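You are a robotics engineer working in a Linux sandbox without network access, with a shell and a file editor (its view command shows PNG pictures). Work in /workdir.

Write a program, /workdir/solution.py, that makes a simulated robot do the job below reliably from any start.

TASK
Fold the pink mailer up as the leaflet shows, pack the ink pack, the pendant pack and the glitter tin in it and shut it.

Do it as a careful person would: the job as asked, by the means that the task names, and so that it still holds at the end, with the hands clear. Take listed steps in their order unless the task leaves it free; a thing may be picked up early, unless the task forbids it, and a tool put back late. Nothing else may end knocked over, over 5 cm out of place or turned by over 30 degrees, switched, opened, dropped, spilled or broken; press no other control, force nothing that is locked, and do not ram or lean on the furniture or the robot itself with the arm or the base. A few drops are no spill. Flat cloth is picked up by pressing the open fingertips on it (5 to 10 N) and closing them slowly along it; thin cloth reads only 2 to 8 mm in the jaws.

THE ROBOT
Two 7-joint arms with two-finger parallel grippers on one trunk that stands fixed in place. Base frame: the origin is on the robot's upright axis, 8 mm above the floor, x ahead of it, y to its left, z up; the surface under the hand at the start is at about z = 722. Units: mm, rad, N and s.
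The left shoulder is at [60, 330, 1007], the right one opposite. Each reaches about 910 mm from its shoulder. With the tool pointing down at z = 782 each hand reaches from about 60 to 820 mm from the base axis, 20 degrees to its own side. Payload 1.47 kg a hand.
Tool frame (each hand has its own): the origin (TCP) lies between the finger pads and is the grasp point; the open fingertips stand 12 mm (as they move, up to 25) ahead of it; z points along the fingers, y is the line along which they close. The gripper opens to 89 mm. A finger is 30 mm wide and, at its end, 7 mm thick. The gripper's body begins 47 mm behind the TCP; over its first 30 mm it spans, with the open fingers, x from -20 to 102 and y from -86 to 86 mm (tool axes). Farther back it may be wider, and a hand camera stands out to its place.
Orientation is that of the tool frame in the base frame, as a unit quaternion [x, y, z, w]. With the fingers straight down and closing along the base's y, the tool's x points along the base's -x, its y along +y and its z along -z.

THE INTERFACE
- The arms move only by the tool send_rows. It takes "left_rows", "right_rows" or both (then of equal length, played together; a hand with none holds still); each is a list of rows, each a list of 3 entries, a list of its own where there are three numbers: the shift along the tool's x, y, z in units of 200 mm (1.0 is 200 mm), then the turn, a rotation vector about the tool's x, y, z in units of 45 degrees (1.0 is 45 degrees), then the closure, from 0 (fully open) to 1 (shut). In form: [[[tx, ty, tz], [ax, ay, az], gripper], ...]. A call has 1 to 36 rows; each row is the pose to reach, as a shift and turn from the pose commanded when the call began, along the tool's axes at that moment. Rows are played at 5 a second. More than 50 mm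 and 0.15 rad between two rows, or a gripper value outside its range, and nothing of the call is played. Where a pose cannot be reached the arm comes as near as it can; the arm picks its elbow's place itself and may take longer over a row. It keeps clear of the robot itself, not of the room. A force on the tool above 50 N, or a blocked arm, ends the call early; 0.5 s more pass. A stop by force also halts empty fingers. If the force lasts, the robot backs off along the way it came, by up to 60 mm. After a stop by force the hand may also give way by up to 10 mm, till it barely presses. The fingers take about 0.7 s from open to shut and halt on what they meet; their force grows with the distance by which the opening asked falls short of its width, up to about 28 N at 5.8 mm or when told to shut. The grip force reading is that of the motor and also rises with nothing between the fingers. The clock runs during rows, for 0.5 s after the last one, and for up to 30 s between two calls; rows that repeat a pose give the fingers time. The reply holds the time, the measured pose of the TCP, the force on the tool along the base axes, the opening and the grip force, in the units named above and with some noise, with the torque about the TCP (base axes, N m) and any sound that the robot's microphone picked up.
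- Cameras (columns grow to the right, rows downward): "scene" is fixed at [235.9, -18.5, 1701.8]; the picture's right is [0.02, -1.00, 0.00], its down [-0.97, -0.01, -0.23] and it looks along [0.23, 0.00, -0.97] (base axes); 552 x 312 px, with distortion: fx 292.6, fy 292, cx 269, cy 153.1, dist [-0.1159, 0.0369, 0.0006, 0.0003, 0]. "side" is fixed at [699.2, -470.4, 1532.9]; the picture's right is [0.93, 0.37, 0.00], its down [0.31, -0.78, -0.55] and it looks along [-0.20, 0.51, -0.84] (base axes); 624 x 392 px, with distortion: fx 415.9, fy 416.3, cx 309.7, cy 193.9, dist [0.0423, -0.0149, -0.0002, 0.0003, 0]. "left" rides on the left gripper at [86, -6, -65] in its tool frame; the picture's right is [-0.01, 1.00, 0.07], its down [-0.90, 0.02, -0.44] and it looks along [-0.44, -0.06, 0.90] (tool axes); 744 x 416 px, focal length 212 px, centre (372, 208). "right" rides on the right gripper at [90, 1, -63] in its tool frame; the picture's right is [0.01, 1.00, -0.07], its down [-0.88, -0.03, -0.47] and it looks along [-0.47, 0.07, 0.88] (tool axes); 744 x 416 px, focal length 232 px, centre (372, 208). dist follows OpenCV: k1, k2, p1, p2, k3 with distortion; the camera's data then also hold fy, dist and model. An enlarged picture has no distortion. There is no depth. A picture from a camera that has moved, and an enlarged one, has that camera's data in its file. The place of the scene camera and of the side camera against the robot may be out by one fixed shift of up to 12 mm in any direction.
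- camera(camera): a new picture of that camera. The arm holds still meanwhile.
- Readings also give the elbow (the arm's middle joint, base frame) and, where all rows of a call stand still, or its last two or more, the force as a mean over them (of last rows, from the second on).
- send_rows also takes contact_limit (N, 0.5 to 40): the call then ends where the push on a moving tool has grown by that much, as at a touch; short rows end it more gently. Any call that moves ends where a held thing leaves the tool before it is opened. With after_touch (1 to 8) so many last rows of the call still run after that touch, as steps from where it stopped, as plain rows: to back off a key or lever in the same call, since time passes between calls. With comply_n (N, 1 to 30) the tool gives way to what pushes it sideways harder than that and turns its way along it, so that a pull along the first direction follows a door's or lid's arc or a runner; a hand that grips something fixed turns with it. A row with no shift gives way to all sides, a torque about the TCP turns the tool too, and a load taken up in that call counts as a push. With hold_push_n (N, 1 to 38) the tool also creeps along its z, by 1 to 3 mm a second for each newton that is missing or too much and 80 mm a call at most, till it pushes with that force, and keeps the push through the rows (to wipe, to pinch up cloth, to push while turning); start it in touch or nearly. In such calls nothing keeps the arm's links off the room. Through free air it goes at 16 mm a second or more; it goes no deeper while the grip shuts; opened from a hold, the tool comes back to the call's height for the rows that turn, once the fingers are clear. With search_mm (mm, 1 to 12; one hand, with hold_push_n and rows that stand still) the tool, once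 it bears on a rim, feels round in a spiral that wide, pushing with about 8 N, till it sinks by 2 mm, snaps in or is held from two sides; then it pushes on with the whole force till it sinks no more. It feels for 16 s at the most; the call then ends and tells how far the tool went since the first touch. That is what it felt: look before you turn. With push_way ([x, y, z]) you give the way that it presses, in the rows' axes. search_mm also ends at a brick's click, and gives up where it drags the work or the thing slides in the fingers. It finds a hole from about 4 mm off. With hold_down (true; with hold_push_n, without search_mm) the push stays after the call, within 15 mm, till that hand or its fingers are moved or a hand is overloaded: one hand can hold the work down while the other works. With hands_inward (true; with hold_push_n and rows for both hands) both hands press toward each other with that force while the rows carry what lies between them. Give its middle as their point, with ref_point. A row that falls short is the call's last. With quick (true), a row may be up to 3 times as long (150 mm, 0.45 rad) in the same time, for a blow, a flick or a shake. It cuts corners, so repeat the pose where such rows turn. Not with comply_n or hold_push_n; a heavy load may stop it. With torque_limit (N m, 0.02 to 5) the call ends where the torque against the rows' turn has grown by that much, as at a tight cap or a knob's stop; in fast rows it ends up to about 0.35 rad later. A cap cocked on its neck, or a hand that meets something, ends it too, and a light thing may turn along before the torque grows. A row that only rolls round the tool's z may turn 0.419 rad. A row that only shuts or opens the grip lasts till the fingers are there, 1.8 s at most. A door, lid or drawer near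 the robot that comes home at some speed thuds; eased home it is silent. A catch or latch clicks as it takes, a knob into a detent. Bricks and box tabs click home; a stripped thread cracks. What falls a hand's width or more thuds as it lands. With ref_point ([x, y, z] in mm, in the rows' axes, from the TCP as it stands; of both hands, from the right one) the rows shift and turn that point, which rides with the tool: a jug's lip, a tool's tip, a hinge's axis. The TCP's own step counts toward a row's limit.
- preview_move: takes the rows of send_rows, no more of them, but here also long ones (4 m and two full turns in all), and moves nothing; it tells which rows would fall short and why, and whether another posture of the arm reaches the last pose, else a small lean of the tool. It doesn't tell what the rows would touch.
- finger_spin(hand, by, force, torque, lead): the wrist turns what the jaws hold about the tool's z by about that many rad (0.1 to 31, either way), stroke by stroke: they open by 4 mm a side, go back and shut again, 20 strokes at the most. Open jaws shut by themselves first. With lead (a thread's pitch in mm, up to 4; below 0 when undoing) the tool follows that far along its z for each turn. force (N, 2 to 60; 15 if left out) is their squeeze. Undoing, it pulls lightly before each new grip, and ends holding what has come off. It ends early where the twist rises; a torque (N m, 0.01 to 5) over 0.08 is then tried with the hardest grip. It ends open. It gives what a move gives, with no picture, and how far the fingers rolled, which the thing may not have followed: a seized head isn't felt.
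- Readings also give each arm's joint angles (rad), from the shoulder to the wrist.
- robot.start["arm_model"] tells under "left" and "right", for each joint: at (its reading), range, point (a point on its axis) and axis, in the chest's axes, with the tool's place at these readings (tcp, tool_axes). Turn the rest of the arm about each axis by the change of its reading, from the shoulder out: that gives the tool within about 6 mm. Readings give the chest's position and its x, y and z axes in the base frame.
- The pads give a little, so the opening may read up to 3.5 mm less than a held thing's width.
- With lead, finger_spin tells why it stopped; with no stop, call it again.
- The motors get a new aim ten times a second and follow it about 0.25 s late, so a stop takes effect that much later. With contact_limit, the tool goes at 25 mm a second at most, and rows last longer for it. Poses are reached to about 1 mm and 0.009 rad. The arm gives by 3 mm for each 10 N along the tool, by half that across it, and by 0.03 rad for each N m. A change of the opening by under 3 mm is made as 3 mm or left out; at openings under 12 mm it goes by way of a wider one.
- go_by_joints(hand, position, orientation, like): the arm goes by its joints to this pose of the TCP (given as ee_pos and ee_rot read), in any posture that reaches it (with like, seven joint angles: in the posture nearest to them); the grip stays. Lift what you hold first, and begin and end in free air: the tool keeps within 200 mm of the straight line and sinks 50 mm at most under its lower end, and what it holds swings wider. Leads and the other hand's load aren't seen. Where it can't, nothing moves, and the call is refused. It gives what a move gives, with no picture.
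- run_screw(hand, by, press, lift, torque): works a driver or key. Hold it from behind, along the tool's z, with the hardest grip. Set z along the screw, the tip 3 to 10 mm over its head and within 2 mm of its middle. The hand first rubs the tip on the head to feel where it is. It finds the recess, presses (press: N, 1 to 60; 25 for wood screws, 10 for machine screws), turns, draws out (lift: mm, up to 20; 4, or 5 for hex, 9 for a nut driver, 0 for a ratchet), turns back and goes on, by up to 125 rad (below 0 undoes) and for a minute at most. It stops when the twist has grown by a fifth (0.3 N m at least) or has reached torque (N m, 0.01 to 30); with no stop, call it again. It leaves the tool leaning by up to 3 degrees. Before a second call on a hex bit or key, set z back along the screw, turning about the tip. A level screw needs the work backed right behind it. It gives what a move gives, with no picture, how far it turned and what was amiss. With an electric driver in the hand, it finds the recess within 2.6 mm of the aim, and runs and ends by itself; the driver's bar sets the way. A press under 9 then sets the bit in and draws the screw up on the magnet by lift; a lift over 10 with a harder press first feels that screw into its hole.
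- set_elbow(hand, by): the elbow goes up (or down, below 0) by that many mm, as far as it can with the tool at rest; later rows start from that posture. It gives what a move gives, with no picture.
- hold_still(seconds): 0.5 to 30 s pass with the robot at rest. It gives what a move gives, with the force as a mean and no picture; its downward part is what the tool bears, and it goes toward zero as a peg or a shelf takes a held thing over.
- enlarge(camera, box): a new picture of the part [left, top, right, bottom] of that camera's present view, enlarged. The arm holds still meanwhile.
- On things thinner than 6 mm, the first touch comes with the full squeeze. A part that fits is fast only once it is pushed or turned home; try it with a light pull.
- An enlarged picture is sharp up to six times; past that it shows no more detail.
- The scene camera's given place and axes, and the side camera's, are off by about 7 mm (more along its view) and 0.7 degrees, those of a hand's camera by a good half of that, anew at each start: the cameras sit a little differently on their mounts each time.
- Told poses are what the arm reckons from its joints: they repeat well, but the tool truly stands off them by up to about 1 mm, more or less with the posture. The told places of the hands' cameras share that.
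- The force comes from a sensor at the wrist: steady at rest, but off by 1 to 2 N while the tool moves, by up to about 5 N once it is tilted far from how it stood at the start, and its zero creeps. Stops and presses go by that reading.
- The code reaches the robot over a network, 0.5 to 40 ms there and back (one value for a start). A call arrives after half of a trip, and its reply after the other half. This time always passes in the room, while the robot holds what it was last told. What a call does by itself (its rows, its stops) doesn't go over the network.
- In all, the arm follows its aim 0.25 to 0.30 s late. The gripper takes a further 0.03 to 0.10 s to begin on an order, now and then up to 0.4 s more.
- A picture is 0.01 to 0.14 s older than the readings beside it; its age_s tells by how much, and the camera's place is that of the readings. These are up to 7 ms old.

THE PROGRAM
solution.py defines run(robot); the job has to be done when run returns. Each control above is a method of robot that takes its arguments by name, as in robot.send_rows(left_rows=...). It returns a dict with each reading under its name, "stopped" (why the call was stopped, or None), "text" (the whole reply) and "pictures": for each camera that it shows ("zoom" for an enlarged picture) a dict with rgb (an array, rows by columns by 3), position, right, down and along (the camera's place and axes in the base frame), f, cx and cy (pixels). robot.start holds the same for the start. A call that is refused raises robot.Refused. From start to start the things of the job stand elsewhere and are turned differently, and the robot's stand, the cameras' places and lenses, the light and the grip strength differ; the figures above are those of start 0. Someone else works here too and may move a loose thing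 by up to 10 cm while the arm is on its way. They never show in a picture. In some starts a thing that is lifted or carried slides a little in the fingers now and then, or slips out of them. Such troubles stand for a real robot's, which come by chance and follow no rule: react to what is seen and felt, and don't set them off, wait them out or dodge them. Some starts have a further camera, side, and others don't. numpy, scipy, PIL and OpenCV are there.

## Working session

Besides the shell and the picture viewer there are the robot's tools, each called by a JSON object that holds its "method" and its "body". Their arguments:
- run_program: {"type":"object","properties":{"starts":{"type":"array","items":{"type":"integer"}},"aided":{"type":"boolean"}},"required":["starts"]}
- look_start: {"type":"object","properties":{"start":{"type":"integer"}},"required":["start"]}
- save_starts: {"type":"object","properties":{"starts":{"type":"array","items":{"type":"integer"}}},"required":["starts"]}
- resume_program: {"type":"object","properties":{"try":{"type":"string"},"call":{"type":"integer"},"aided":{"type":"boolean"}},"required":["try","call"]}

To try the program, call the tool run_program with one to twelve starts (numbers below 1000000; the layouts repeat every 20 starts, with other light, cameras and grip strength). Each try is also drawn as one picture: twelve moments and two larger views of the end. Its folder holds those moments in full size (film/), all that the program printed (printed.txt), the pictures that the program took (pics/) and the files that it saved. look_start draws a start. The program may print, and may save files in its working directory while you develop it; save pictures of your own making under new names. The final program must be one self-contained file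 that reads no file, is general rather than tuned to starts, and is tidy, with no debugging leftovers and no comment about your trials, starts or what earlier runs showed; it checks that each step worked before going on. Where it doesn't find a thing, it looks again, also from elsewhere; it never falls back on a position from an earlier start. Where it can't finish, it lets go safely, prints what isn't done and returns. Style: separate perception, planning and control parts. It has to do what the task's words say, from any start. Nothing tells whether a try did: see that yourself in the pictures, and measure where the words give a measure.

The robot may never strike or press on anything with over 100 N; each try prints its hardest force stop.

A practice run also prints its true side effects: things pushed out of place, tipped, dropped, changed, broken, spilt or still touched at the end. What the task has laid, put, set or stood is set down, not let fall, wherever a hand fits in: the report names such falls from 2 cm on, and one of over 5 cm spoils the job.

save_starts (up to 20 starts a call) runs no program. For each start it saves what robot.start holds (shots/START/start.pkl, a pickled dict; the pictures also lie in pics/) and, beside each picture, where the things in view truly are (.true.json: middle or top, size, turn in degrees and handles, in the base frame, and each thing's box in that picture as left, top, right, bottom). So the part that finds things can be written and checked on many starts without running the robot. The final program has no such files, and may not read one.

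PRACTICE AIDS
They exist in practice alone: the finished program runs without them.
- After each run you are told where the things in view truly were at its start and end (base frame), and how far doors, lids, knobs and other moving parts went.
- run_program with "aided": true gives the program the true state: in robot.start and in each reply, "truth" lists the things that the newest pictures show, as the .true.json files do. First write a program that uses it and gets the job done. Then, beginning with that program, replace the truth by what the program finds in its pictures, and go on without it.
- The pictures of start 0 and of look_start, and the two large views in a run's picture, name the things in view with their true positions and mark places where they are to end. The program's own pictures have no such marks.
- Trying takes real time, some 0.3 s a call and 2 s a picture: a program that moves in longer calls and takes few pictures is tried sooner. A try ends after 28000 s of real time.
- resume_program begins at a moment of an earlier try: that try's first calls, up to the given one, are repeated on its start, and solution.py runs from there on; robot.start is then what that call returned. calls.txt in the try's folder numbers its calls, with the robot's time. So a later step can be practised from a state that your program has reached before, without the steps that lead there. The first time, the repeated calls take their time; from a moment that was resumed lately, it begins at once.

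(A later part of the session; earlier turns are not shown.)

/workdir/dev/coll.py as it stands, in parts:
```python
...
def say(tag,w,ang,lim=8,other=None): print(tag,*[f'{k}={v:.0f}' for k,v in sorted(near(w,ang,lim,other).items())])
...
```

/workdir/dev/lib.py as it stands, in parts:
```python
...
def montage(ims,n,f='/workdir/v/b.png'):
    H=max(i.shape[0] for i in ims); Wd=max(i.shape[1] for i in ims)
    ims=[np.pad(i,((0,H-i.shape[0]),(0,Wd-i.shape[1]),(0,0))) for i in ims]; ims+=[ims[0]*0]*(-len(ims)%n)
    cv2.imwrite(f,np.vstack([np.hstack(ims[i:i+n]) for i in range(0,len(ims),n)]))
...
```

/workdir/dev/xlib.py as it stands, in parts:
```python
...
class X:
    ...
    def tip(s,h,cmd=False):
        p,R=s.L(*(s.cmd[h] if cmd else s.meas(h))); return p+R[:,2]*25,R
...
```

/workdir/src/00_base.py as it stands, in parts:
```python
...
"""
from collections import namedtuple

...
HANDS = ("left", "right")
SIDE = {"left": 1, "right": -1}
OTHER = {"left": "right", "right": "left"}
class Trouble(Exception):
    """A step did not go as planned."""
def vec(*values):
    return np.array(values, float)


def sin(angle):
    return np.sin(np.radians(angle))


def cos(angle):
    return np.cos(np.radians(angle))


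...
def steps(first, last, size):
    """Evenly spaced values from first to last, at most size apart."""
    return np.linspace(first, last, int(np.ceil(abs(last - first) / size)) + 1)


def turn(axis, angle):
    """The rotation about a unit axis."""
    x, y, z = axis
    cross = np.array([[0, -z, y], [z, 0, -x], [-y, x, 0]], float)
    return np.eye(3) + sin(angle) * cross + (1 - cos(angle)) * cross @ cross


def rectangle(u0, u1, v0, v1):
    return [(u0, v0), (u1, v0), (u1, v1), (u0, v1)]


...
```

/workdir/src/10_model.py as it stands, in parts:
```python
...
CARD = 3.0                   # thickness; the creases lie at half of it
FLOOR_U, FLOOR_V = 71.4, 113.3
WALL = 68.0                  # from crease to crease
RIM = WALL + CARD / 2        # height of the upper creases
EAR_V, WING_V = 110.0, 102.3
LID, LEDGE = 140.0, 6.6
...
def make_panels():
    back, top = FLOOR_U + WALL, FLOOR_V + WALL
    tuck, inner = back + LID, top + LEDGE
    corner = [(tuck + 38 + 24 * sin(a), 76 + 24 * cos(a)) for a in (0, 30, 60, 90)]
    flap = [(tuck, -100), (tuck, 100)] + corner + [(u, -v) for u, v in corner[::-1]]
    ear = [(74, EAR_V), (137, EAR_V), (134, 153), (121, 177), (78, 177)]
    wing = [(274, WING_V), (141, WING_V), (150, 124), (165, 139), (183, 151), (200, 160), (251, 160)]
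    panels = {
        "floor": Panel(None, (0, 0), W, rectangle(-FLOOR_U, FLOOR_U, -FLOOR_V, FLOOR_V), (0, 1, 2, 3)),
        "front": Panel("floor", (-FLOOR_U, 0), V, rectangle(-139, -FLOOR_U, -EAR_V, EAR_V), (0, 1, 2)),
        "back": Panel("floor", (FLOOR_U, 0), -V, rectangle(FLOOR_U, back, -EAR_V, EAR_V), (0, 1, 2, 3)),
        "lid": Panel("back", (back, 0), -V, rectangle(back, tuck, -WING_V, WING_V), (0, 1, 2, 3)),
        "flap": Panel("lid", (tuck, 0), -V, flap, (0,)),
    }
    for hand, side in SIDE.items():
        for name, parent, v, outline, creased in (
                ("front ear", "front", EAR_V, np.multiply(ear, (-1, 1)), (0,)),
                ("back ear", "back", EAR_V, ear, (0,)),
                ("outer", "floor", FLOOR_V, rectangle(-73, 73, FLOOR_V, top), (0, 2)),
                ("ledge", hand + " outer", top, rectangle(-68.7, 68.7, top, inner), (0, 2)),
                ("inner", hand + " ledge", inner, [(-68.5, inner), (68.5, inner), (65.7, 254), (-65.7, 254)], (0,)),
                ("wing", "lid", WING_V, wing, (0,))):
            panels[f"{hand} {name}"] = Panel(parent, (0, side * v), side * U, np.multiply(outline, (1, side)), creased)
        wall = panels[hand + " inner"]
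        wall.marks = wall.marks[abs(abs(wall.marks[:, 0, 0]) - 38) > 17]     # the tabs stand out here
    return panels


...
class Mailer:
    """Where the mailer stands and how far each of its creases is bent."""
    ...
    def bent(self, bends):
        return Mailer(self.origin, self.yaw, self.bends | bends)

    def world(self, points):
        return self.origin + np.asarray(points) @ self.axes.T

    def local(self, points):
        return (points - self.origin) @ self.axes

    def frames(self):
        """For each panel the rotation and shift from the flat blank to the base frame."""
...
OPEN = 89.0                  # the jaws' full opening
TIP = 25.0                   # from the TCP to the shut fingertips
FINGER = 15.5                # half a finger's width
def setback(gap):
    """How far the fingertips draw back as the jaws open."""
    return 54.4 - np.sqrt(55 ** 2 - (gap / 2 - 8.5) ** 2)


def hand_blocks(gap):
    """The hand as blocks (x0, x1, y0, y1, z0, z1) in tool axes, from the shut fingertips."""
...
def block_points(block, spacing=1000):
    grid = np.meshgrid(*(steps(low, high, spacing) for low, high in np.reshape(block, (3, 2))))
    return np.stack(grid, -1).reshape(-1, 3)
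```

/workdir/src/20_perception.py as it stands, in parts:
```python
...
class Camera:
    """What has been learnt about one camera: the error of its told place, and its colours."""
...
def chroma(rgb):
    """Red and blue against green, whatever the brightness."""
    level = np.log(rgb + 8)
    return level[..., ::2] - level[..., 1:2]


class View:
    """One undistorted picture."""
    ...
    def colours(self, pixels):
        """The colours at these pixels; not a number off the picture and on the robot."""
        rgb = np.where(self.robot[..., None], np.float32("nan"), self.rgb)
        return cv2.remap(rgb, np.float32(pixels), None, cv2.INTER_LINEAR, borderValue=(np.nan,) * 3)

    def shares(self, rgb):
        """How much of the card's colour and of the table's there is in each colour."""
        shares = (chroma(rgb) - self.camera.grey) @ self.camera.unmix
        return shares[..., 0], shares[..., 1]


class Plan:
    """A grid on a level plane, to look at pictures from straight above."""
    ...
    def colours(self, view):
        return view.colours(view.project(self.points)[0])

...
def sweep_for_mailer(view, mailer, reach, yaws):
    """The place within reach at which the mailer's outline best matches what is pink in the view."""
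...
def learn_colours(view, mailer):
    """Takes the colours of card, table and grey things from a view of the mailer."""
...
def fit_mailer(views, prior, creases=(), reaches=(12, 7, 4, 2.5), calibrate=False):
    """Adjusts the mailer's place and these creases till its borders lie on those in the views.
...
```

View /workdir/v/b.png

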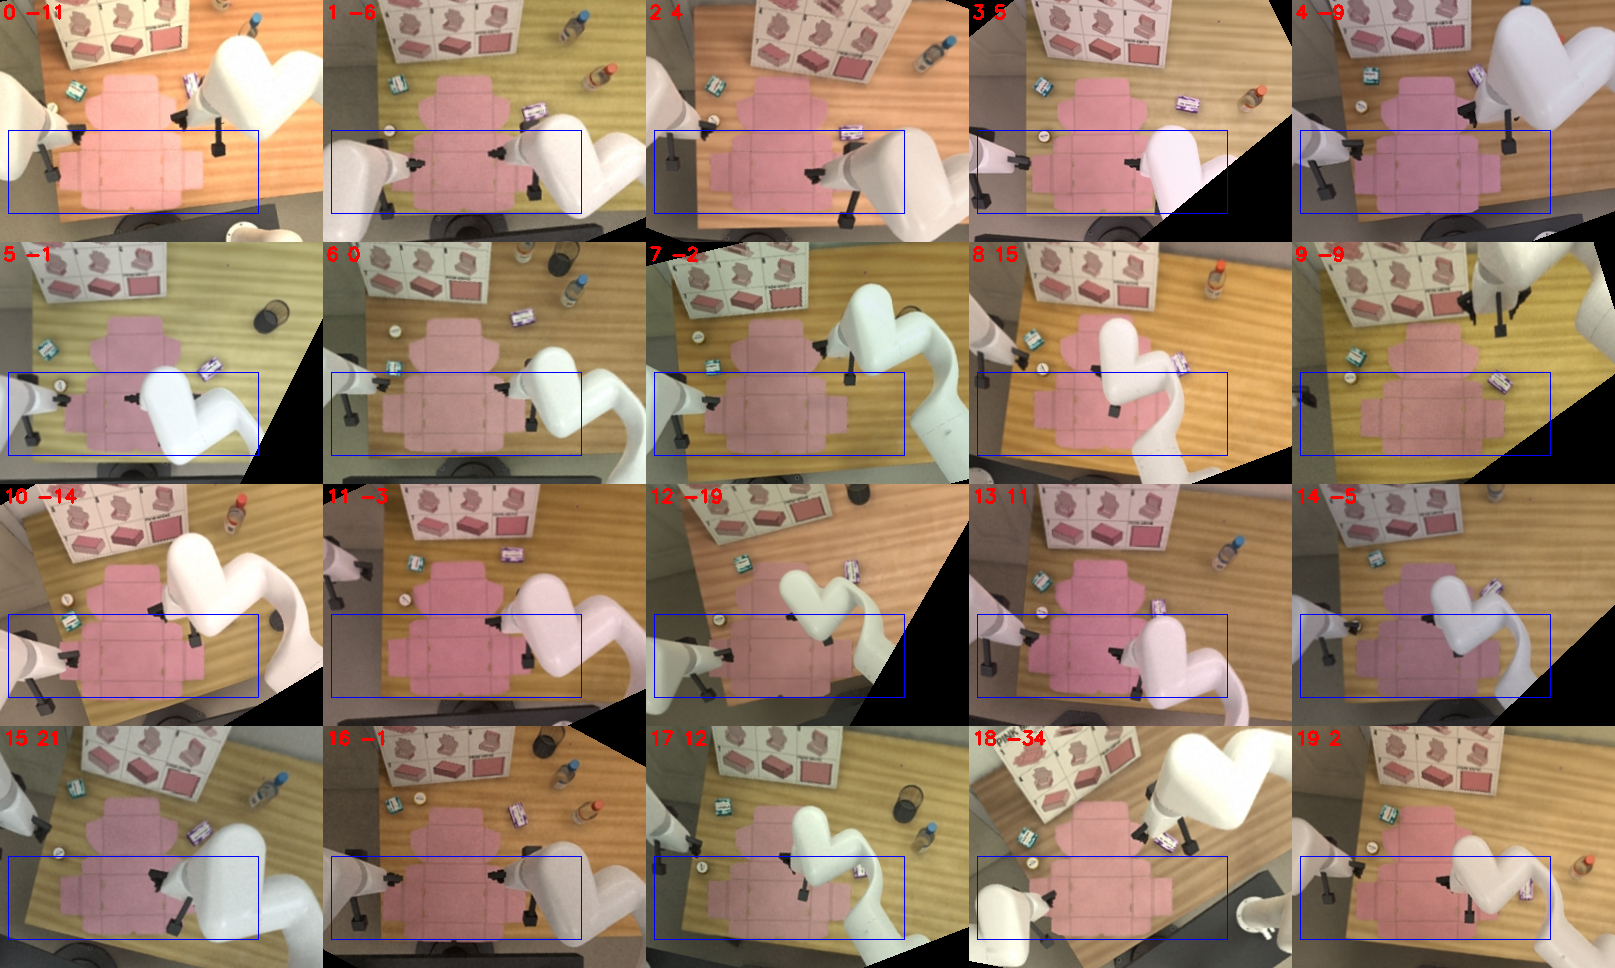

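```bash
cd /workdir && for r in 018 019; do echo == $r; cut -c1-150 runs/${r}_start1/log.txt; done; echo == 015; cut -c1-140 runs/015_start1/log.txt | head -24; echo == 021;  cut -c1-140 runs/021_start1/log.txt | head -16
```

```text
== 018
#1 LOOK  [404.0, -6.0, 729.0] -94.0 0 FW=81 LFE=-9 RFE=-9
#2  l 30.1,47.4,10.4 e -8.4,2.2,-17.4 F -1.1,-0.1,0.6  
#6 hold l 103.9,45.3,7.3 F -2.8,-0.2,26.0  
   q right 0.5,-0.4,0.1,2.7,0.5,0.7,1.9
#9 LOOK  [400.0, -5.0, 730.0] -94.0 0 FW=81 RFE=-9
#11 grip r -71.7,-45.1,38.2 F -1.8,-0.4,0.2 gap 3.1 oF -3.4,-0.2,27.7  
#12 b30 r -49.0,-45.9,108.0 F -1.0,-2.3,-2.5 gap 2.9 oF -3.3,-0.0,28.1  
#13 LOOK  [409.0, -6.0, 765.0] -94.0 29 BW=29 FW=67 LOW=1 RFE=-9 ROW=1
#14 b60 r 6.9,-45.9,160.2 F -2.4,-3.2,-1.4 gap 3.1 oF -2.4,-0.5,26.6  
#15 LOOK  [435.0, -8.0, 791.0] -94.0 59 BW=59 FW=44 LOW=1 RFE=-9 ROW=1
#16 b80 r 56.1,-46.0,177.3 F -2.2,-2.4,-1.3 gap 2.9 oF -2.9,-0.5,27.7  
#17 LOOK  [459.0, -9.0, 800.0] -94.0 79 BW=79 FW=27 LFE=-9 LOW=1 RFE=-9 ROW=1
#18 b40 r -32.8,-45.6,129.9 F -0.1,-3.1,-0.3 gap 3.1 oF -3.2,-0.0,27.8  
#19 LOOK  [417.0, -6.0, 776.0] -94.0 40 BW=40 FW=58 LOW=1 RFE=-9 ROW=1
#20  l 102.7,46.4,12.0 e -5.5,1.7,-15.5 F -0.7,0.2,0.0  
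#22 b0 r -70.7,-44.4,38.0 F 0.3,0.1,1.0 gap 2.9  
#24 LOOK creased [401.0, -4.0, 730.0] -94.0 0 BW=27 FW=71 LFE=-9 RFE=-9 ROW=1
#25 LOOK  [401.0, -4.0, 730.0] -94.0 0 BW=27 FW=71 LFE=-9 RFE=-9 ROW=1
== 019
#1 LOOK  [401.0, -4.0, 730.0] -94.0 0 BW=27 FW=71 LFE=-9 RFE=-9 ROW=1
#5 hold r -0.4,-196.6,-3.4 F -1.5,0.4,19.2  
#6 LOOK  [401.0, -4.0, 730.0] -94.0 0 BW=27 FW=71 RFE=-9
#8 LOOK  [401.0, -4.0, 730.0] -94.0 0 BW=27 RFE=-9
#9 sweep l 192.0,112.3,122.8 e 1.5,2.3,2.6 F 1.1,3.3,3.8 oF -2.1,-1.0,19.2  
#10 LOOK  [399.0, -4.0, 729.0] -93.0 0 BW=53 L=3 LLW=5 RFE=-9
#11 sweep l 130.2,110.2,151.2 e 0.3,0.2,1.7 F -0.1,1.0,3.3 oF -2.0,-0.5,18.6  
#12 LOOK  [399.0, -4.0, 730.0] -93.0 0 BW=71 L=6 LLW=6 RFE=-9
#13 sweep l 65.6,109.6,154.8 F -0.7,0.8,1.4 oF -2.0,-0.4,19.2  
#14 LOOK  [399.0, -4.0, 730.0] -93.0 0 BW=91 L=8 LLW=3 RFE=-9
#15 sweep l 4.1,109.9,136.9 e 0.9,-0.1,1.4 F -0.7,-0.6,1.5 oF -1.9,-0.5,18.3  
#16 LOOK  [399.0, -4.0, 730.0] -93.0 0 L=7 LLW=3 RFE=-9
#17 sweep l -44.2,110.0,94.4 F 0.7,0.0,2.6 oF -2.4,-0.3,19.4  
#18 LOOK  [399.0, -4.0, 730.0] -93.0 0 L=12 LBE=-2 LFE=-9 LLW=7 RBE=-2 RFE=-9
#19 sweep l -49.7,110.0,86.4 e 1.9,0.0,2.0 F 0.8,-0.3,3.1 oF -2.3,-0.4,19.4  
#20 LOOK  [399.0, -4.0, 730.0] -93.0 0 L=16 LBE=-4 LFE=-9 LLW=8 RBE=-4 RFE=-9
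#23 LOOK done [399.0, -4.0, 730.0] -93.0 0 BW=66 FW=71 LBE=-1 LLW=1 RBE=-1 RFE=-9
== 015
   q left 1.4,-0.4,-0.9,2.4,0.1,0.8,1.9
#5 hold l 15.1,1.0,-3.9 F -1.9,0.7,31.2  
#14 caught r -156.2,-17.1,-13.1 e -5.4,2.2,2.7 F -10.0,2.2,5.3 oF -1.6,0.2,30.9  
s0 pre 1.576440724618834 5.423559275381251
#15 up r -155.6,-18.3,-7.3 e -6.0,-1.2,-1.1 F -8.3,1.3,-0.5 oF -1.7,0.6,30.9  
#16 over r -153.2,-20.9,-7.3 e -4.2,-1.2,-1.1 F -7.4,0.8,0.9 oF -1.2,0.2,30.1  
#17 both r -151.2,-22.4,-11.4 e -5.2,-2.4,-1.4 F -8.5,-1.2,-0.9 oF -1.3,-0.0,30.4  
#18 a20 r -149.9,-22.3,-3.8 e -3.8,-2.3,-2.9 F -6.2,0.2,-3.0 oF -1.5,-0.2,30.3  
#19 a30 r -146.7,-22.4,7.5 e -5.5,-2.4,-2.3 F -8.5,-0.6,-1.6 oF -1.5,0.2,30.6  
#20 a40 r -140.8,-22.3,18.6 e -6.4,-2.3,-0.9 F -12.0,-2.1,2.6 oF -1.4,0.3,29.9  
#21 LOOK  [403.0, -6.0, 729.0] -96.0 0 FW=34
   F 0.0,0.0,0.0 -142.9,-0.7,3.6
#24 LOOK rel [404.0, -7.0, 729.0] -95.0 0 FW=14
   F -9.7,-1.3,4.2 -109.3,-1.2,48.2
#27 LOOK top60 [406.0, -7.0, 729.0] -94.0 0 FW=48
   F 0.1,0.0,0.0 -143.2,-0.3,3.3
#30 LOOK rel [406.0, -7.0, 729.0] -95.0 0 FW=21
#31  l 8.8,22.6,22.9 F -1.0,-0.1,0.5 stopped in row 2 (left hand): the held thing left the tool; the commanded pose is now the measured one 
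#34 hold l 35.4,71.0,7.8 F -1.1,-0.8,28.4  
   F -0.3,-0.1,-0.1 -73.6,-0.2,56.2
#37 LOOK top90 [408.0, -5.0, 729.0] -93.0 0 FW=21
   F -0.0,0.1,0.1 -143.4,-0.7,3.7
#40 LOOK rel [408.0, -5.0, 729.0] -93.0 0 FW=16
#42 LOOK later [408.0, -5.0, 729.0] -93.0 0 FW=16
== 021
#1 LOOK  [401.0, -6.0, 730.0] -94.0 0 BW=72 FW=71 LBE=-5 RBE=-5 RFE=-9
#5 grip r -70.8,-45.1,37.7 e 0.6,-0.1,1.7 F -0.9,-1.2,4.6 gap 2.9  
#6 LOOK  [402.0, -7.0, 729.0] -94.0 0 BW=71 FW=90 L=2 LBE=-5 LFE=-8 RBE=-5 RFE=-9
#8 e40 l 57.9,152.5,25.0 F -0.7,0.4,0.8 oF -0.6,-0.2,3.8  
#9 LOOK  [400.0, -6.0, 730.0] -93.0 0 BW=94 FW=90 LBE=30 LFE=-8 RFE=-9
#10 e90 l 37.7,125.8,34.0 F -2.0,1.1,1.3 oF 0.2,-1.9,4.1  
#11 LOOK  [403.0, -9.0, 729.0] -95.0 0 BW=89 FW=90 LBE=86 LFE=-8 LLW=1 RFE=-9
#12 etop l 63.4,69.8,19.5 F -1.6,0.4,1.0 oF -0.2,-1.7,4.2  
#13 LOOK  [403.0, -9.0, 729.0] -95.0 0 BW=68 FW=90 L=2 LBE=167 LFE=-8 LLW=1 RFE=-9
#16 LOOK  [402.0, -8.0, 729.0] -94.0 0 BW=68 FW=90 LBE=86 LFE=-8 LLW=1 RFE=-9
#18 ftop l -49.7,72.7,36.9 F -0.0,0.5,0.0 oF 0.0,-1.6,4.1  
#19 LOOK  [401.0, -8.0, 729.0] -94.0 0 BW=68 FW=90 LBE=86 LFE=170 RBE=-5 RFE=-9
#22 LOOK  [401.0, -8.0, 730.0] -94.0 0 BW=68 FW=90 LBE=86 LFE=87 LLW=1 RFE=-9
#25 grip l -71.4,45.2,38.7 e 0.0,0.2,2.7 F -2.4,0.4,5.6 gap 2.9  
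#26 LOOK  [400.0, -8.0, 729.0] -94.0 0 BW=68 FW=90 LBE=86 LFE=87 RBE=-5 RFE=-9
#28 e40 r 58.2,-152.5,24.6 F 2.5,-0.1,-1.3 oF -2.3,0.9,6.0  
```

```bash
cd /workdir
cat > src/30_planning.py <<'E'
# ======================================================================== planning
# Poses are planned for the left hand in the mailer's frame; the right hand plays them mirrored.
# The tip is where the fingertips would be if the jaws were shut. A gap of None keeps the jaws.

Pose = namedtuple("Pose", "tip axes gap")
BLANK = Mailer((0, 0, 0), 0)
SIDE_WALL = 9.6              # thickness of a finished side wall
SIDE_FACE = FLOOR_V + CARD / 2


def lean(roll, out=0, forward=0):
    """Fingers down with the camera at the back (roll 0), outward (90) or in front (-180), then leant."""
    return turn(V, -forward) @ turn(U, -out) @ turn(W, roll) @ np.diag((1.0, -1, -1))


def at(u, v, w, axes, gap=None):
    return Pose(vec(u, v, w), axes, gap)


def moved(pose, u=0, v=0, w=0, back=0, gap=None):
    return Pose(pose.tip + (u, v, w) - pose.axes[:, 2] * back, pose.axes, pose.gap if gap is None else gap)


def swung(pose, pivot, axis, angle):
    swing = turn(axis, angle)
    return Pose(pivot + swing @ (pose.tip - pivot), swing @ pose.axes, pose.gap)


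def by_finger(point, axes, gap, way):
    """Puts the end of the finger that lies toward way at the point."""
    across = axes[:, 1] * np.sign(axes[:, 1] @ way)
    return Pose(point - across * gap / 2 + axes[:, 2] * setback(gap), axes, gap)


def standing(u, v, axes, gap=0):
    """Stands the lowest corners of the fingertips on flat card."""
    corners = np.array([(x, y * (gap / 2 + 6), -setback(gap)) for x in (-15, 15) for y in (-1, 1)]) @ axes.T
    return Pose(vec(u, v, CARD) - corners[corners[:, 2] < corners[:, 2].min() + 1].mean(0), axes, gap)


def spot(panel, u, v, bends):
    """Where a point of the blank lies with these bends, and the way its outer face looks."""
    axes, shift = BLANK.bent(bends).frames()[panel]
    return shift + axes @ (u, v, CARD / 2), -axes[:, 2]


def pushing(point, normal, axes):
    """Lays the shut fingertips against a panel's outer face."""
    x, y, z = normal @ axes
    thickness = max(abs(x) * FINGER + abs(y) * 6, abs(x) * 8 + abs(y) * 13 + z * 10)
    return Pose(point + normal * (thickness + CARD / 2), axes, 0)


def ramp(value, *pairs):
    """Interpolates between (value, result) pairs."""
    return np.interp(value, *zip(*pairs))


def resting(roll, gap=None):
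    """Clear of the mailer and with a good view of it."""
    return at(-20, 250, 190, lean(roll, ramp(roll, (0, 0), (90, 22)), ramp(roll, (-90, 0), (0, 20), (90, 0))), gap)


def rolling(first, last):
    return [resting(roll) for roll in steps(first, last, 90)]


def edge_pose(finger, inward, height, tilt, yaw):
    """Open jaws with the narrow side of one finger (-1 the far one, 1 the near one) at the front edge."""
    axes = turn(W, yaw) @ lean(-180, tilt)
    corner = axes @ lean(-180).T @ (FINGER, finger * 47.5, setback(OPEN))
    return Pose(vec(inward - 139, 20 + finger * 47.5, height) - corner, axes, OPEN)


def edge_lift(edge, push):
    """The far finger drags the edge up till the near one can slip under it; then both raise it."""
    def inward(height, share=1.0):
        return edge + push * share + WALL - np.sqrt(WALL ** 2 - height ** 2)

    drag = [edge_pose(-1, inward(height), height, height * 0.7 - 2, 4) for height in steps(0, 12, 1)]
    slip = [edge_pose(-1, inward(12), 12, 6.4, 0), edge_pose(1, inward(12), 1.4, 6.4, -3),
            edge_pose(1, inward(14), 3, 0, -3), edge_pose(1, inward(14), 3, 0, 0)]
    rise = [edge_pose(1, inward(WALL * sin(angle), 0.5), WALL * sin(angle) - 11, 0, 0) for angle in steps(20, 60, 4)]
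    return drag, slip, rise


def front_wall_push(angle):
    reach = ramp(angle, (20, 62), (70, 52))
    point, normal = spot("front", -FLOOR_U - reach, 25, {"front": angle})
    return Pose(point + normal * CARD / 2 - (15, 0, 4), lean(-180, 10, 15), 0)


FRONT_GRIP = at(-FLOOR_U, 45, 38, lean(90, 20), 0)


def around_front_wall(angle):
    """Open jaws above the front wall, and down on both sides of it."""
    low = moved(FRONT_GRIP, u=-52 * cos(angle), gap=44)
    return [moved(low, v=25, w=70), low]


def floor_swing(angle):
    """The gripped front wall carries the floor up round the back crease."""
    tilt = turn(V, angle / 5)
    crease = vec(FLOOR_U - 2 * FLOOR_U * cos(angle), FRONT_GRIP.tip[1], CARD / 2 + 2 * FLOOR_U * sin(angle))
    return Pose(crease + tilt @ W * (FRONT_GRIP.tip[2] - CARD / 2), tilt @ FRONT_GRIP.axes, 0)


def lid_sweep(angle):
    """Behind the wing: first the side of the fingers pushes its far edge, then their tip its face."""
    axes = lean(90, 35)
    if angle < 90:
        return Pose(spot("lid", FLOOR_U + 198, 107, {"back": angle})[0] + (13, 0, -32), axes, 0)
    return pushing(*spot("lid", FLOOR_U + 158, 108, {"back": angle}), axes)


def back_ear_sweep(angle, wall):
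    bends = {"back": ramp(angle, (40, 85), (100, wall)), "left back ear": angle}
    axes = lean(90, ramp(angle, (70, 37), (125, 12)), ramp(angle, (10, 0), (60, 15), (100, 15), (130, 12)))
    return pushing(*spot("left back ear", FLOOR_U + ramp(angle, (0, 24), (90, 20), (150, 14)), EAR_V + 42, bends), axes)


def front_ear_sweep(angle):
    return pushing(*spot("left front ear", -FLOOR_U - 35, EAR_V + 40, {"front": 90, "left front ear": angle}), lean(90, 10))


def tilted(grip):
    """From a grip on the mailer: lifts its far side off the table."""
    return moved(swung(grip, V * FLOOR_V, U, -7), w=12)


def side_raise(angle):
    """Shut fingers under the far end of the side flap."""
    axes, reach = lean(0, 42, 18), 128
    point, normal = spot("left inner", -25, FLOOR_V + reach, {"left outer": angle})
    point += normal * (CARD / 2 + max(0, (141 - reach) * sin(48 - angle) / cos(48 - angle)))
    point += axes[:, 2] * 10 + axes[:, 1] * 13 * np.sign(axes[:, 1] @ normal)
    return moved(Pose(point, axes, 0), back=max(0, (point[2] - 11) / axes[2, 2]))


def inner_finger_at(v, w, gap, out=0):
    axes = lean(0, out, 18)
    return by_finger(vec(-22, v, w + 15 * abs(axes[2, 0])), axes, gap, -V)


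def side_roll(angle):
    """One finger rolls the inner wall over by this angle while the other backs the outer wall."""
    ledge = min(95, max(angle / 2, angle - 14))
    reach, out = ramp(angle, (90, 50), (150, 56)), ramp(angle, (40, 42), (90, 25), (130, 0))
    off = CARD / 2 + max(0, 6 * cos(angle + out))
    v = FLOOR_V - LEDGE * sin(ledge) - reach * sin(angle) + off * cos(angle)
    w = RIM + LEDGE * cos(ledge) + reach * cos(angle) + off * sin(angle)
    if angle < 70:
        return inner_finger_at(v, w, ramp(angle, (0, 0), (50, 65), (70, 72)), out)
    return inner_finger_at(v, w, (SIDE_FACE + ramp(angle, (85, 8), (110, 1), (180, 0)) - v) / cos(out), out)


def side_pinch(width, gap):
    return moved(inner_finger_at(SIDE_FACE - width, 19, width), gap=gap)


SIDE_GRIP = at(-3, SIDE_FACE - SIDE_WALL / 2, 26, lean(0, 0, 27), 0)


def on_ears(height, gap, u=0):
    """Open fingertips on the top edges of one side's ears: pressing them stands both walls up."""
    return at(u, 112, height - setback(gap), lean(90), gap)


def flap_fork(angle, gap, lid=90):
    """Jaws from the side round the tuck flap; lid is the lid's slope."""
    crease = vec(FLOOR_U + 2.4 - LID * cos(lid), 0, RIM + LID * sin(lid))
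    return swung(Pose(crease + (0, 68, 30), lean(90, 75), gap), crease, V, lid - 90 - angle)


def wing_sweep(angle):
    point, normal = spot("left wing", FLOOR_U + WALL + 62, WING_V + 42, {"back": 90, "left wing": angle})
    point += U * ramp(angle, (0, 3.6), (20, -6.4), (90, 3.6))
    return pushing(point, normal, lean(90, 58, ramp(angle, (0, -20), (50, 0))))


def wing_pinch(v, width, slope=91, along=86):
    """Jaws from the side round the lid and its folded wing."""
    upright = at(74.3 + ramp(width, (25, 0), (45, 3)) - width / 2, v, RIM + along, lean(90, 68), width)
    return swung(upright, vec(FLOOR_U + 0.4, 0, RIM), V, slope - 91)


def over_lid(point, gap, forward, way):
    return by_finger(point + turn(V, -forward) @ W * 15 * sin(10), lean(90, 10, forward), gap, way)


def flap_tuck(slope, bend, gap):
    """The front finger bends the tuck flap in while the back finger lies on the lid."""
    point, normal = spot("flap", FLOOR_U + WALL + LID + 36, -10, {"back": 90, "lid": 90 - slope, "flap": bend})
    return over_lid(point + normal * CARD / 2 + U * 1.8, gap, 26 - slope, -U)


def lid_press(slope, along, gap):
    """The back finger on the lid."""
    point, normal = spot("lid", FLOOR_U + WALL + along, -10, {"back": 90, "lid": 90 - slope})
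    return over_lid(point + normal * CARD / 2 + U * 1.8, gap, slope / 5, U)
E
cat > src/40_control.py <<'E'
# ======================================================================== control

class Hand:
    """One arm, commanded in the mailer's frame with v toward its own side."""

    def __init__(self, rig, name):
        self.rig, self.name, self.mirror = rig, name, np.diag((1.0, SIDE[name], 1))
        self.aim = self.measured()

    def reading(self, name):
        return self.rig.readings[f"{self.name}_{name}"]

    def measured(self):
        axes = Rotation.from_quat(self.reading("ee_rot")).as_matrix()
        return Pose(self.reading("ee_pos") + axes[:, 2] * TIP, axes, float(np.clip(self.reading("finger_gap"), 0, OPEN)))

    def to_base(self, pose):
        frame = self.rig.frame
        return Pose(frame.world(self.mirror @ pose.tip), frame.axes @ self.mirror @ pose.axes @ self.mirror, pose.gap)

    def to_own(self, pose):
        frame = self.rig.frame
        return Pose(self.mirror @ frame.local(pose.tip), self.mirror @ frame.axes.T @ pose.axes @ self.mirror, pose.gap)

    @property
    def pose(self):
        return self.to_own(self.aim)

    @property
    def reached(self):
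        return self.to_own(self.measured())

    @property
    def force(self):
        return self.mirror @ self.rig.frame.axes.T @ self.reading("wrist_force")

    @property
    def other(self):
        return self.rig.hands[OTHER[self.name]]

    def trust_reading(self, share=1.0):
        """Takes the measured pose as the commanded one, as the robot does after a stop."""
        self.aim = between(self.aim, self.measured()._replace(gap=self.aim.gap), share)

    def go(self, *poses, **options):
        return self.rig.move({self: poses}, **options)

    def touch(self, pose, force):
        """Feels its way to the pose; tells whether it met something."""
        return self.go(pose, step=2, contact_limit=force)

    def press(self, force, poses=None):
        """Pushes straight down, and goes on doing so while the other hand works."""
        down = -self.aim.axes[2]
        self.go(*(poses or [self.pose] * 3), hold_push_n=force, hold_down=True, push_way=down.tolist())

    def pin(self, pose, force, brace=0):
        """Presses the card on the table without dragging it sideways."""
        self.go(moved(pose, w=20), moved(pose, w=1))
        self.press(force)
        ease = (self.force - U * brace) / 2
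        self.press(force, [moved(self.pose, *ease[:2] * share) for share in (0.5, 1, 1)])

    def rise(self, height):
        self.trust_reading()
        self.go(moved(self.pose, w=12), step=6)
        self.trust_reading()
        self.go(moved(self.pose, w=height - 12))


def between(first, last, share):
    twist = Rotation.from_matrix(first.axes.T @ last.axes).as_rotvec()
    return Pose(first.tip + (last.tip - first.tip) * share, first.axes @ Rotation.from_rotvec(twist * share).as_matrix(),
                first.gap + (last.gap - first.gap) * share)


def change(first, last):
    """The TCP's shift and turn from one pose to another, in the first one's axes."""
    shift = last.tip - first.tip - (last.axes[:, 2] - first.axes[:, 2]) * TIP
    return first.axes.T @ shift, Rotation.from_matrix(first.axes.T @ last.axes).as_rotvec(degrees=True)


def as_row(origin, pose):
    shift, twist = change(origin, pose)
    return [(shift / 200).tolist(), (twist / 45).tolist(), float(np.clip(1 - pose.gap / OPEN, 0, 1))]


class Rig:
    """Both arms."""
    ROWS = 36

    def __init__(self, robot):
        self.robot, self.readings, self.frame = robot, robot.start, BLANK
        self.hands = {name: Hand(self, name) for name in HANDS}
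        self.clicks = 0

    def bodies(self):
        """The hands as convex bodies in the base frame."""
        poses = [hand.measured() for hand in self.hands.values()]
        return [block_points(block) @ pose.axes.T + pose.tip for pose in poses for block in hand_blocks(pose.gap)]

    def move(self, paths, step=40, swing=8, **options):
        """Leads hands through equally many poses each; tells whether a touch ended that early."""
        hands, rows = list(paths), []
        firsts = [hand.aim for hand in hands]
        for poses in zip(*paths.values()):
            lasts = [hand.to_base(pose._replace(gap=first.gap) if pose.gap is None else pose)
                     for hand, pose, first in zip(hands, poses, firsts)]
            count = max(int(np.max(np.linalg.norm(change(*ends), axis=1) / (step, swing))) + 1 for ends in zip(firsts, lasts))
            rows += [[between(*ends, (i + 1) / count) for ends in zip(firsts, lasts)] for i in range(count)]
            firsts = lasts
        while rows:
            played = self.play(hands, rows[:self.ROWS], options)
            if played is None:
                return True
            rows = rows[played:]
        return False

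    def play(self, hands, rows, options):
        """Sends one call; tells how many of its rows are done, or None after a wanted touch."""
        gaps = [hand.aim.gap for hand in hands]
        reply = self.readings = self.robot.send_rows(**options, **{
            f"{hand.name}_rows": [as_row(hand.aim, pose) for pose in poses] for hand, poses in zip(hands, zip(*rows))})
        self.clicks += reply["text"].count("click")
        stop = reply["stopped"] or ""
        row = re.search(r"row (\d+)", stop)
        played = min(int(row[1]), len(rows)) if row else len(rows)
        for hand, poses, gap in zip(hands, zip(*rows[:played]), gaps):
            hand.aim = poses[-1]
            if "hold_push_n" in options or max(pose.gap for pose in poses) > gap + 1:
                hand.trust_reading()
            elif np.linalg.norm(hand.force) < 3:
                hand.trust_reading(0.5)
        short = re.search(r".*out of reach.*", reply["text"])
        if stop or short:
            for hand in self.hands.values():
                hand.trust_reading()
        if short:
            raise Trouble(short[0])
        if "held thing left" in stop:
            return played if played < len(rows) or played == 1 else played - 1
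        if stop and "contact_limit" in options:
            return None
        if stop:
            raise Trouble(stop)
        return played
E
python3 - <<'E'
import re
p='/workdir/src/00_base.py'; s=open(p).read(); s=s.replace('from collections import namedtuple','import re\nfrom collections import namedtuple'); open(p,'w').write(s)
p='/workdir/src/10_model.py'; s=open(p).read()
s=s.replace("(tuck + 38 + 24 * sin(a), 76 + 24 * cos(a))","(tuck + 37.6 + 24 * sin(a), 74.3 + 24 * cos(a))").replace("[(tuck, -100), (tuck, 100)]","[(tuck, -98.3), (tuck, 98.3)]").replace("(200, 160), (251, 160)","(200, 160.8), (251, 160.8)").replace("rectangle(-73, 73, FLOOR_V, top)","rectangle(-71.8, 71.8, FLOOR_V, top)")
open(p,'w').write(s)
E
cd dev && cat > t4.py <<'E'
from lib import *
import coll
w=lambda p:(p.tip,p.axes,1-p.gap/89)
T=dict(coll.TRAY,FW=89,BW=89)
for g in(55,62):
  for u,f,z in((0,0,9),(-3,0,9),(0,4,9),(2,4,9),(-3,0,12)):
    coll.say((g,u,f,z),w(at(u,57,z-setback(g),lean(90,0,f),g)),T,9)
for f,u in((15,-20),(20,-15),(25,-12)): coll.say(('ink',f,u),w(at(u,0,5+15*sin(f),lean(0,0,f),56)),T,20)
E
python3 t4.py
```

```text
(55, 0, 0, 9) knuck+:BW=7 knuck+:L=0 knuck-:FW=7 tip+:B=6 tip-:B=6
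(55, -3, 0, 9) fing-:FW=8 knuck+:L=0 knuck-:FW=5 tip+:B=6 tip-:B=6
(55, 0, 4, 9) fing-:FW=6 knuck+:L=0 knuck-:FW=1 tip+:B=8 tip-:B=4 tip-:table=7
(55, 2, 4, 9) fing-:FW=8 knuck+:L=0 knuck-:FW=2 tip+:B=8 tip-:B=4 tip-:table=7
(55, -3, 0, 12) fing-:FW=8 knuck+:L=0 knuck-:FW=7
(62, 0, 0, 9) fing+:BW=7 fing+:L=7 fing-:FW=7 knuck+:BW=5 knuck+:L=0 knuck-:FW=5 tip+:B=6 tip-:B=6
(62, -3, 0, 9) fing-:FW=4 knuck+:BW=7 knuck+:L=0 knuck-:FW=3 tip+:B=6 tip-:B=6
(62, 0, 4, 9) fing-:FW=2 knuck+:L=0 knuck-:FW=0 tip+:B=8 tip-:B=3 tip-:table=6
(62, 2, 4, 9) fing-:FW=4 knuck+:L=0 knuck-:FW=1 tip+:B=8 tip-:B=3 tip-:table=6
(62, -3, 0, 12) fing-:FW=4 knuck+:L=0 knuck-:FW=5
('ink', 15, -20) body:FW=14 cam:L=8 fing+:FW=20 fing-:FW=20 knuck+:FW=19 knuck-:FW=19 tip+:B=5 tip+:table=8 tip-:B=5 tip-:table=8
('ink', 20, -15) body:FW=13 cam:L=14 fing+:FW=19 fing-:FW=19 knuck+:FW=18 knuck-:FW=18 tip+:B=5 tip+:table=8 tip-:B=5 tip-:table=8
('ink', 25, -12) body:FW=9 fing+:FW=16 fing-:FW=16 knuck+:FW=14 knuck-:FW=14 tip+:B=4 tip+:table=7 tip-:B=4 tip-:table=7
```

```bash
cd /workdir/dev && cat > t5.py <<'E'
from lib import *
ims=[]
for s in(0,5,15,18):
    st,D=pickle.load(open(f'/workdir/runs/033_start{s}/data.pkl','rb'))
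    cams={c:Camera(c) for c in('scene','left','right')}
    vs=[View(cams[c],r['pictures']['zoom']) for c,r in D]
    sc,m=sweep_for_mailer(vs[2],Mailer((420,0,730),0),250,range(-50,51,3))
    for i in(3,4,7): learn_colours(vs[i],m)
    m=fit_mailer(vs,m,reaches=(30,20,12,7,4,2.5,2.5),calibrate=True)
    T={t['name']:t for c,r in D for t in r['truth']}
    for n,i in(('ink pack',4),('pendant pack',3),('glitter tin',3)):
        p=Plan(vec(*T[n]['centre'][:2],m.origin[2]+17),55,.8); c=np.nan_to_num(p.colours(vs[i])); ch=chroma(c)-vs[i].camera.grey
        ims+=[np.uint8(c[...,::-1]),np.uint8(np.dstack([ch[...,1]*128+128,128+0*ch[...,0],ch[...,0]*128+128]).clip(0,255)),np.uint8(np.dstack([vs[i].shares(c)[1]*128]*3).clip(0,255))]
        print(s,n,T[n]['size'],np.percentile(ch[45:95,45:95].reshape(-1,2),(10,50,90),axis=0).T.ravel(),np.median(ch[:10],(0,1)))
montage(ims,9)
E
python3 t5.py
```

```text
0 ink pack [79.0, 47.0, 17.0] [-0.04 -0.02  0.    0.12  0.17  0.2 ] [-0.02  0.17]
0 pendant pack [54.0, 54.0, 18.0] [-0.33 -0.04 -0.01 -0.    0.02  0.05] [ 0.29 -0.22]
0 glitter tin [49.0, 49.0, 16.0] [ 0.01  0.02  0.2  -0.46 -0.02 -0.01] [ 0.28 -0.24]
5 ink pack [80.0, 48.0, 18.0] [-0.02 -0.01  0.11  0.04  0.05  0.29] [ 0.04 -0.26]
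5 pendant pack [54.0, 54.0, 17.0] [-0.36 -0.02 -0.01  0.03  0.04  0.09] [ 0.05 -0.29]
5 glitter tin [47.0, 47.0, 16.0] [-0.02 -0.01  0.12 -0.34  0.04  0.05] [ 0.05 -0.26]
15 ink pack [79.0, 47.0, 17.0] [-0.04 -0.03  0.11  0.06  0.07  0.36] [ 0.08 -0.23]
15 pendant pack [51.0, 51.0, 18.0] [0.   0.   0.   0.11 0.11 0.11] [0.   0.11]
15 glitter tin [46.0, 46.0, 16.0] [-0.02 -0.    0.17 -0.44  0.04  0.05] [ 0.12 -0.28]
18 ink pack [75.0, 45.0, 17.0] [-0.01  0.01  0.17  0.    0.03  0.34] [ 0.15 -0.14]
18 pendant pack [53.0, 53.0, 16.0] [-0.32 -0.01 -0.    0.02  0.03  0.1 ] [ 0.15 -0.13]
18 glitter tin [46.0, 46.0, 17.0] [-0.01 -0.    0.16 -0.45  0.01  0.03] [ 0.15 -0.12]
```

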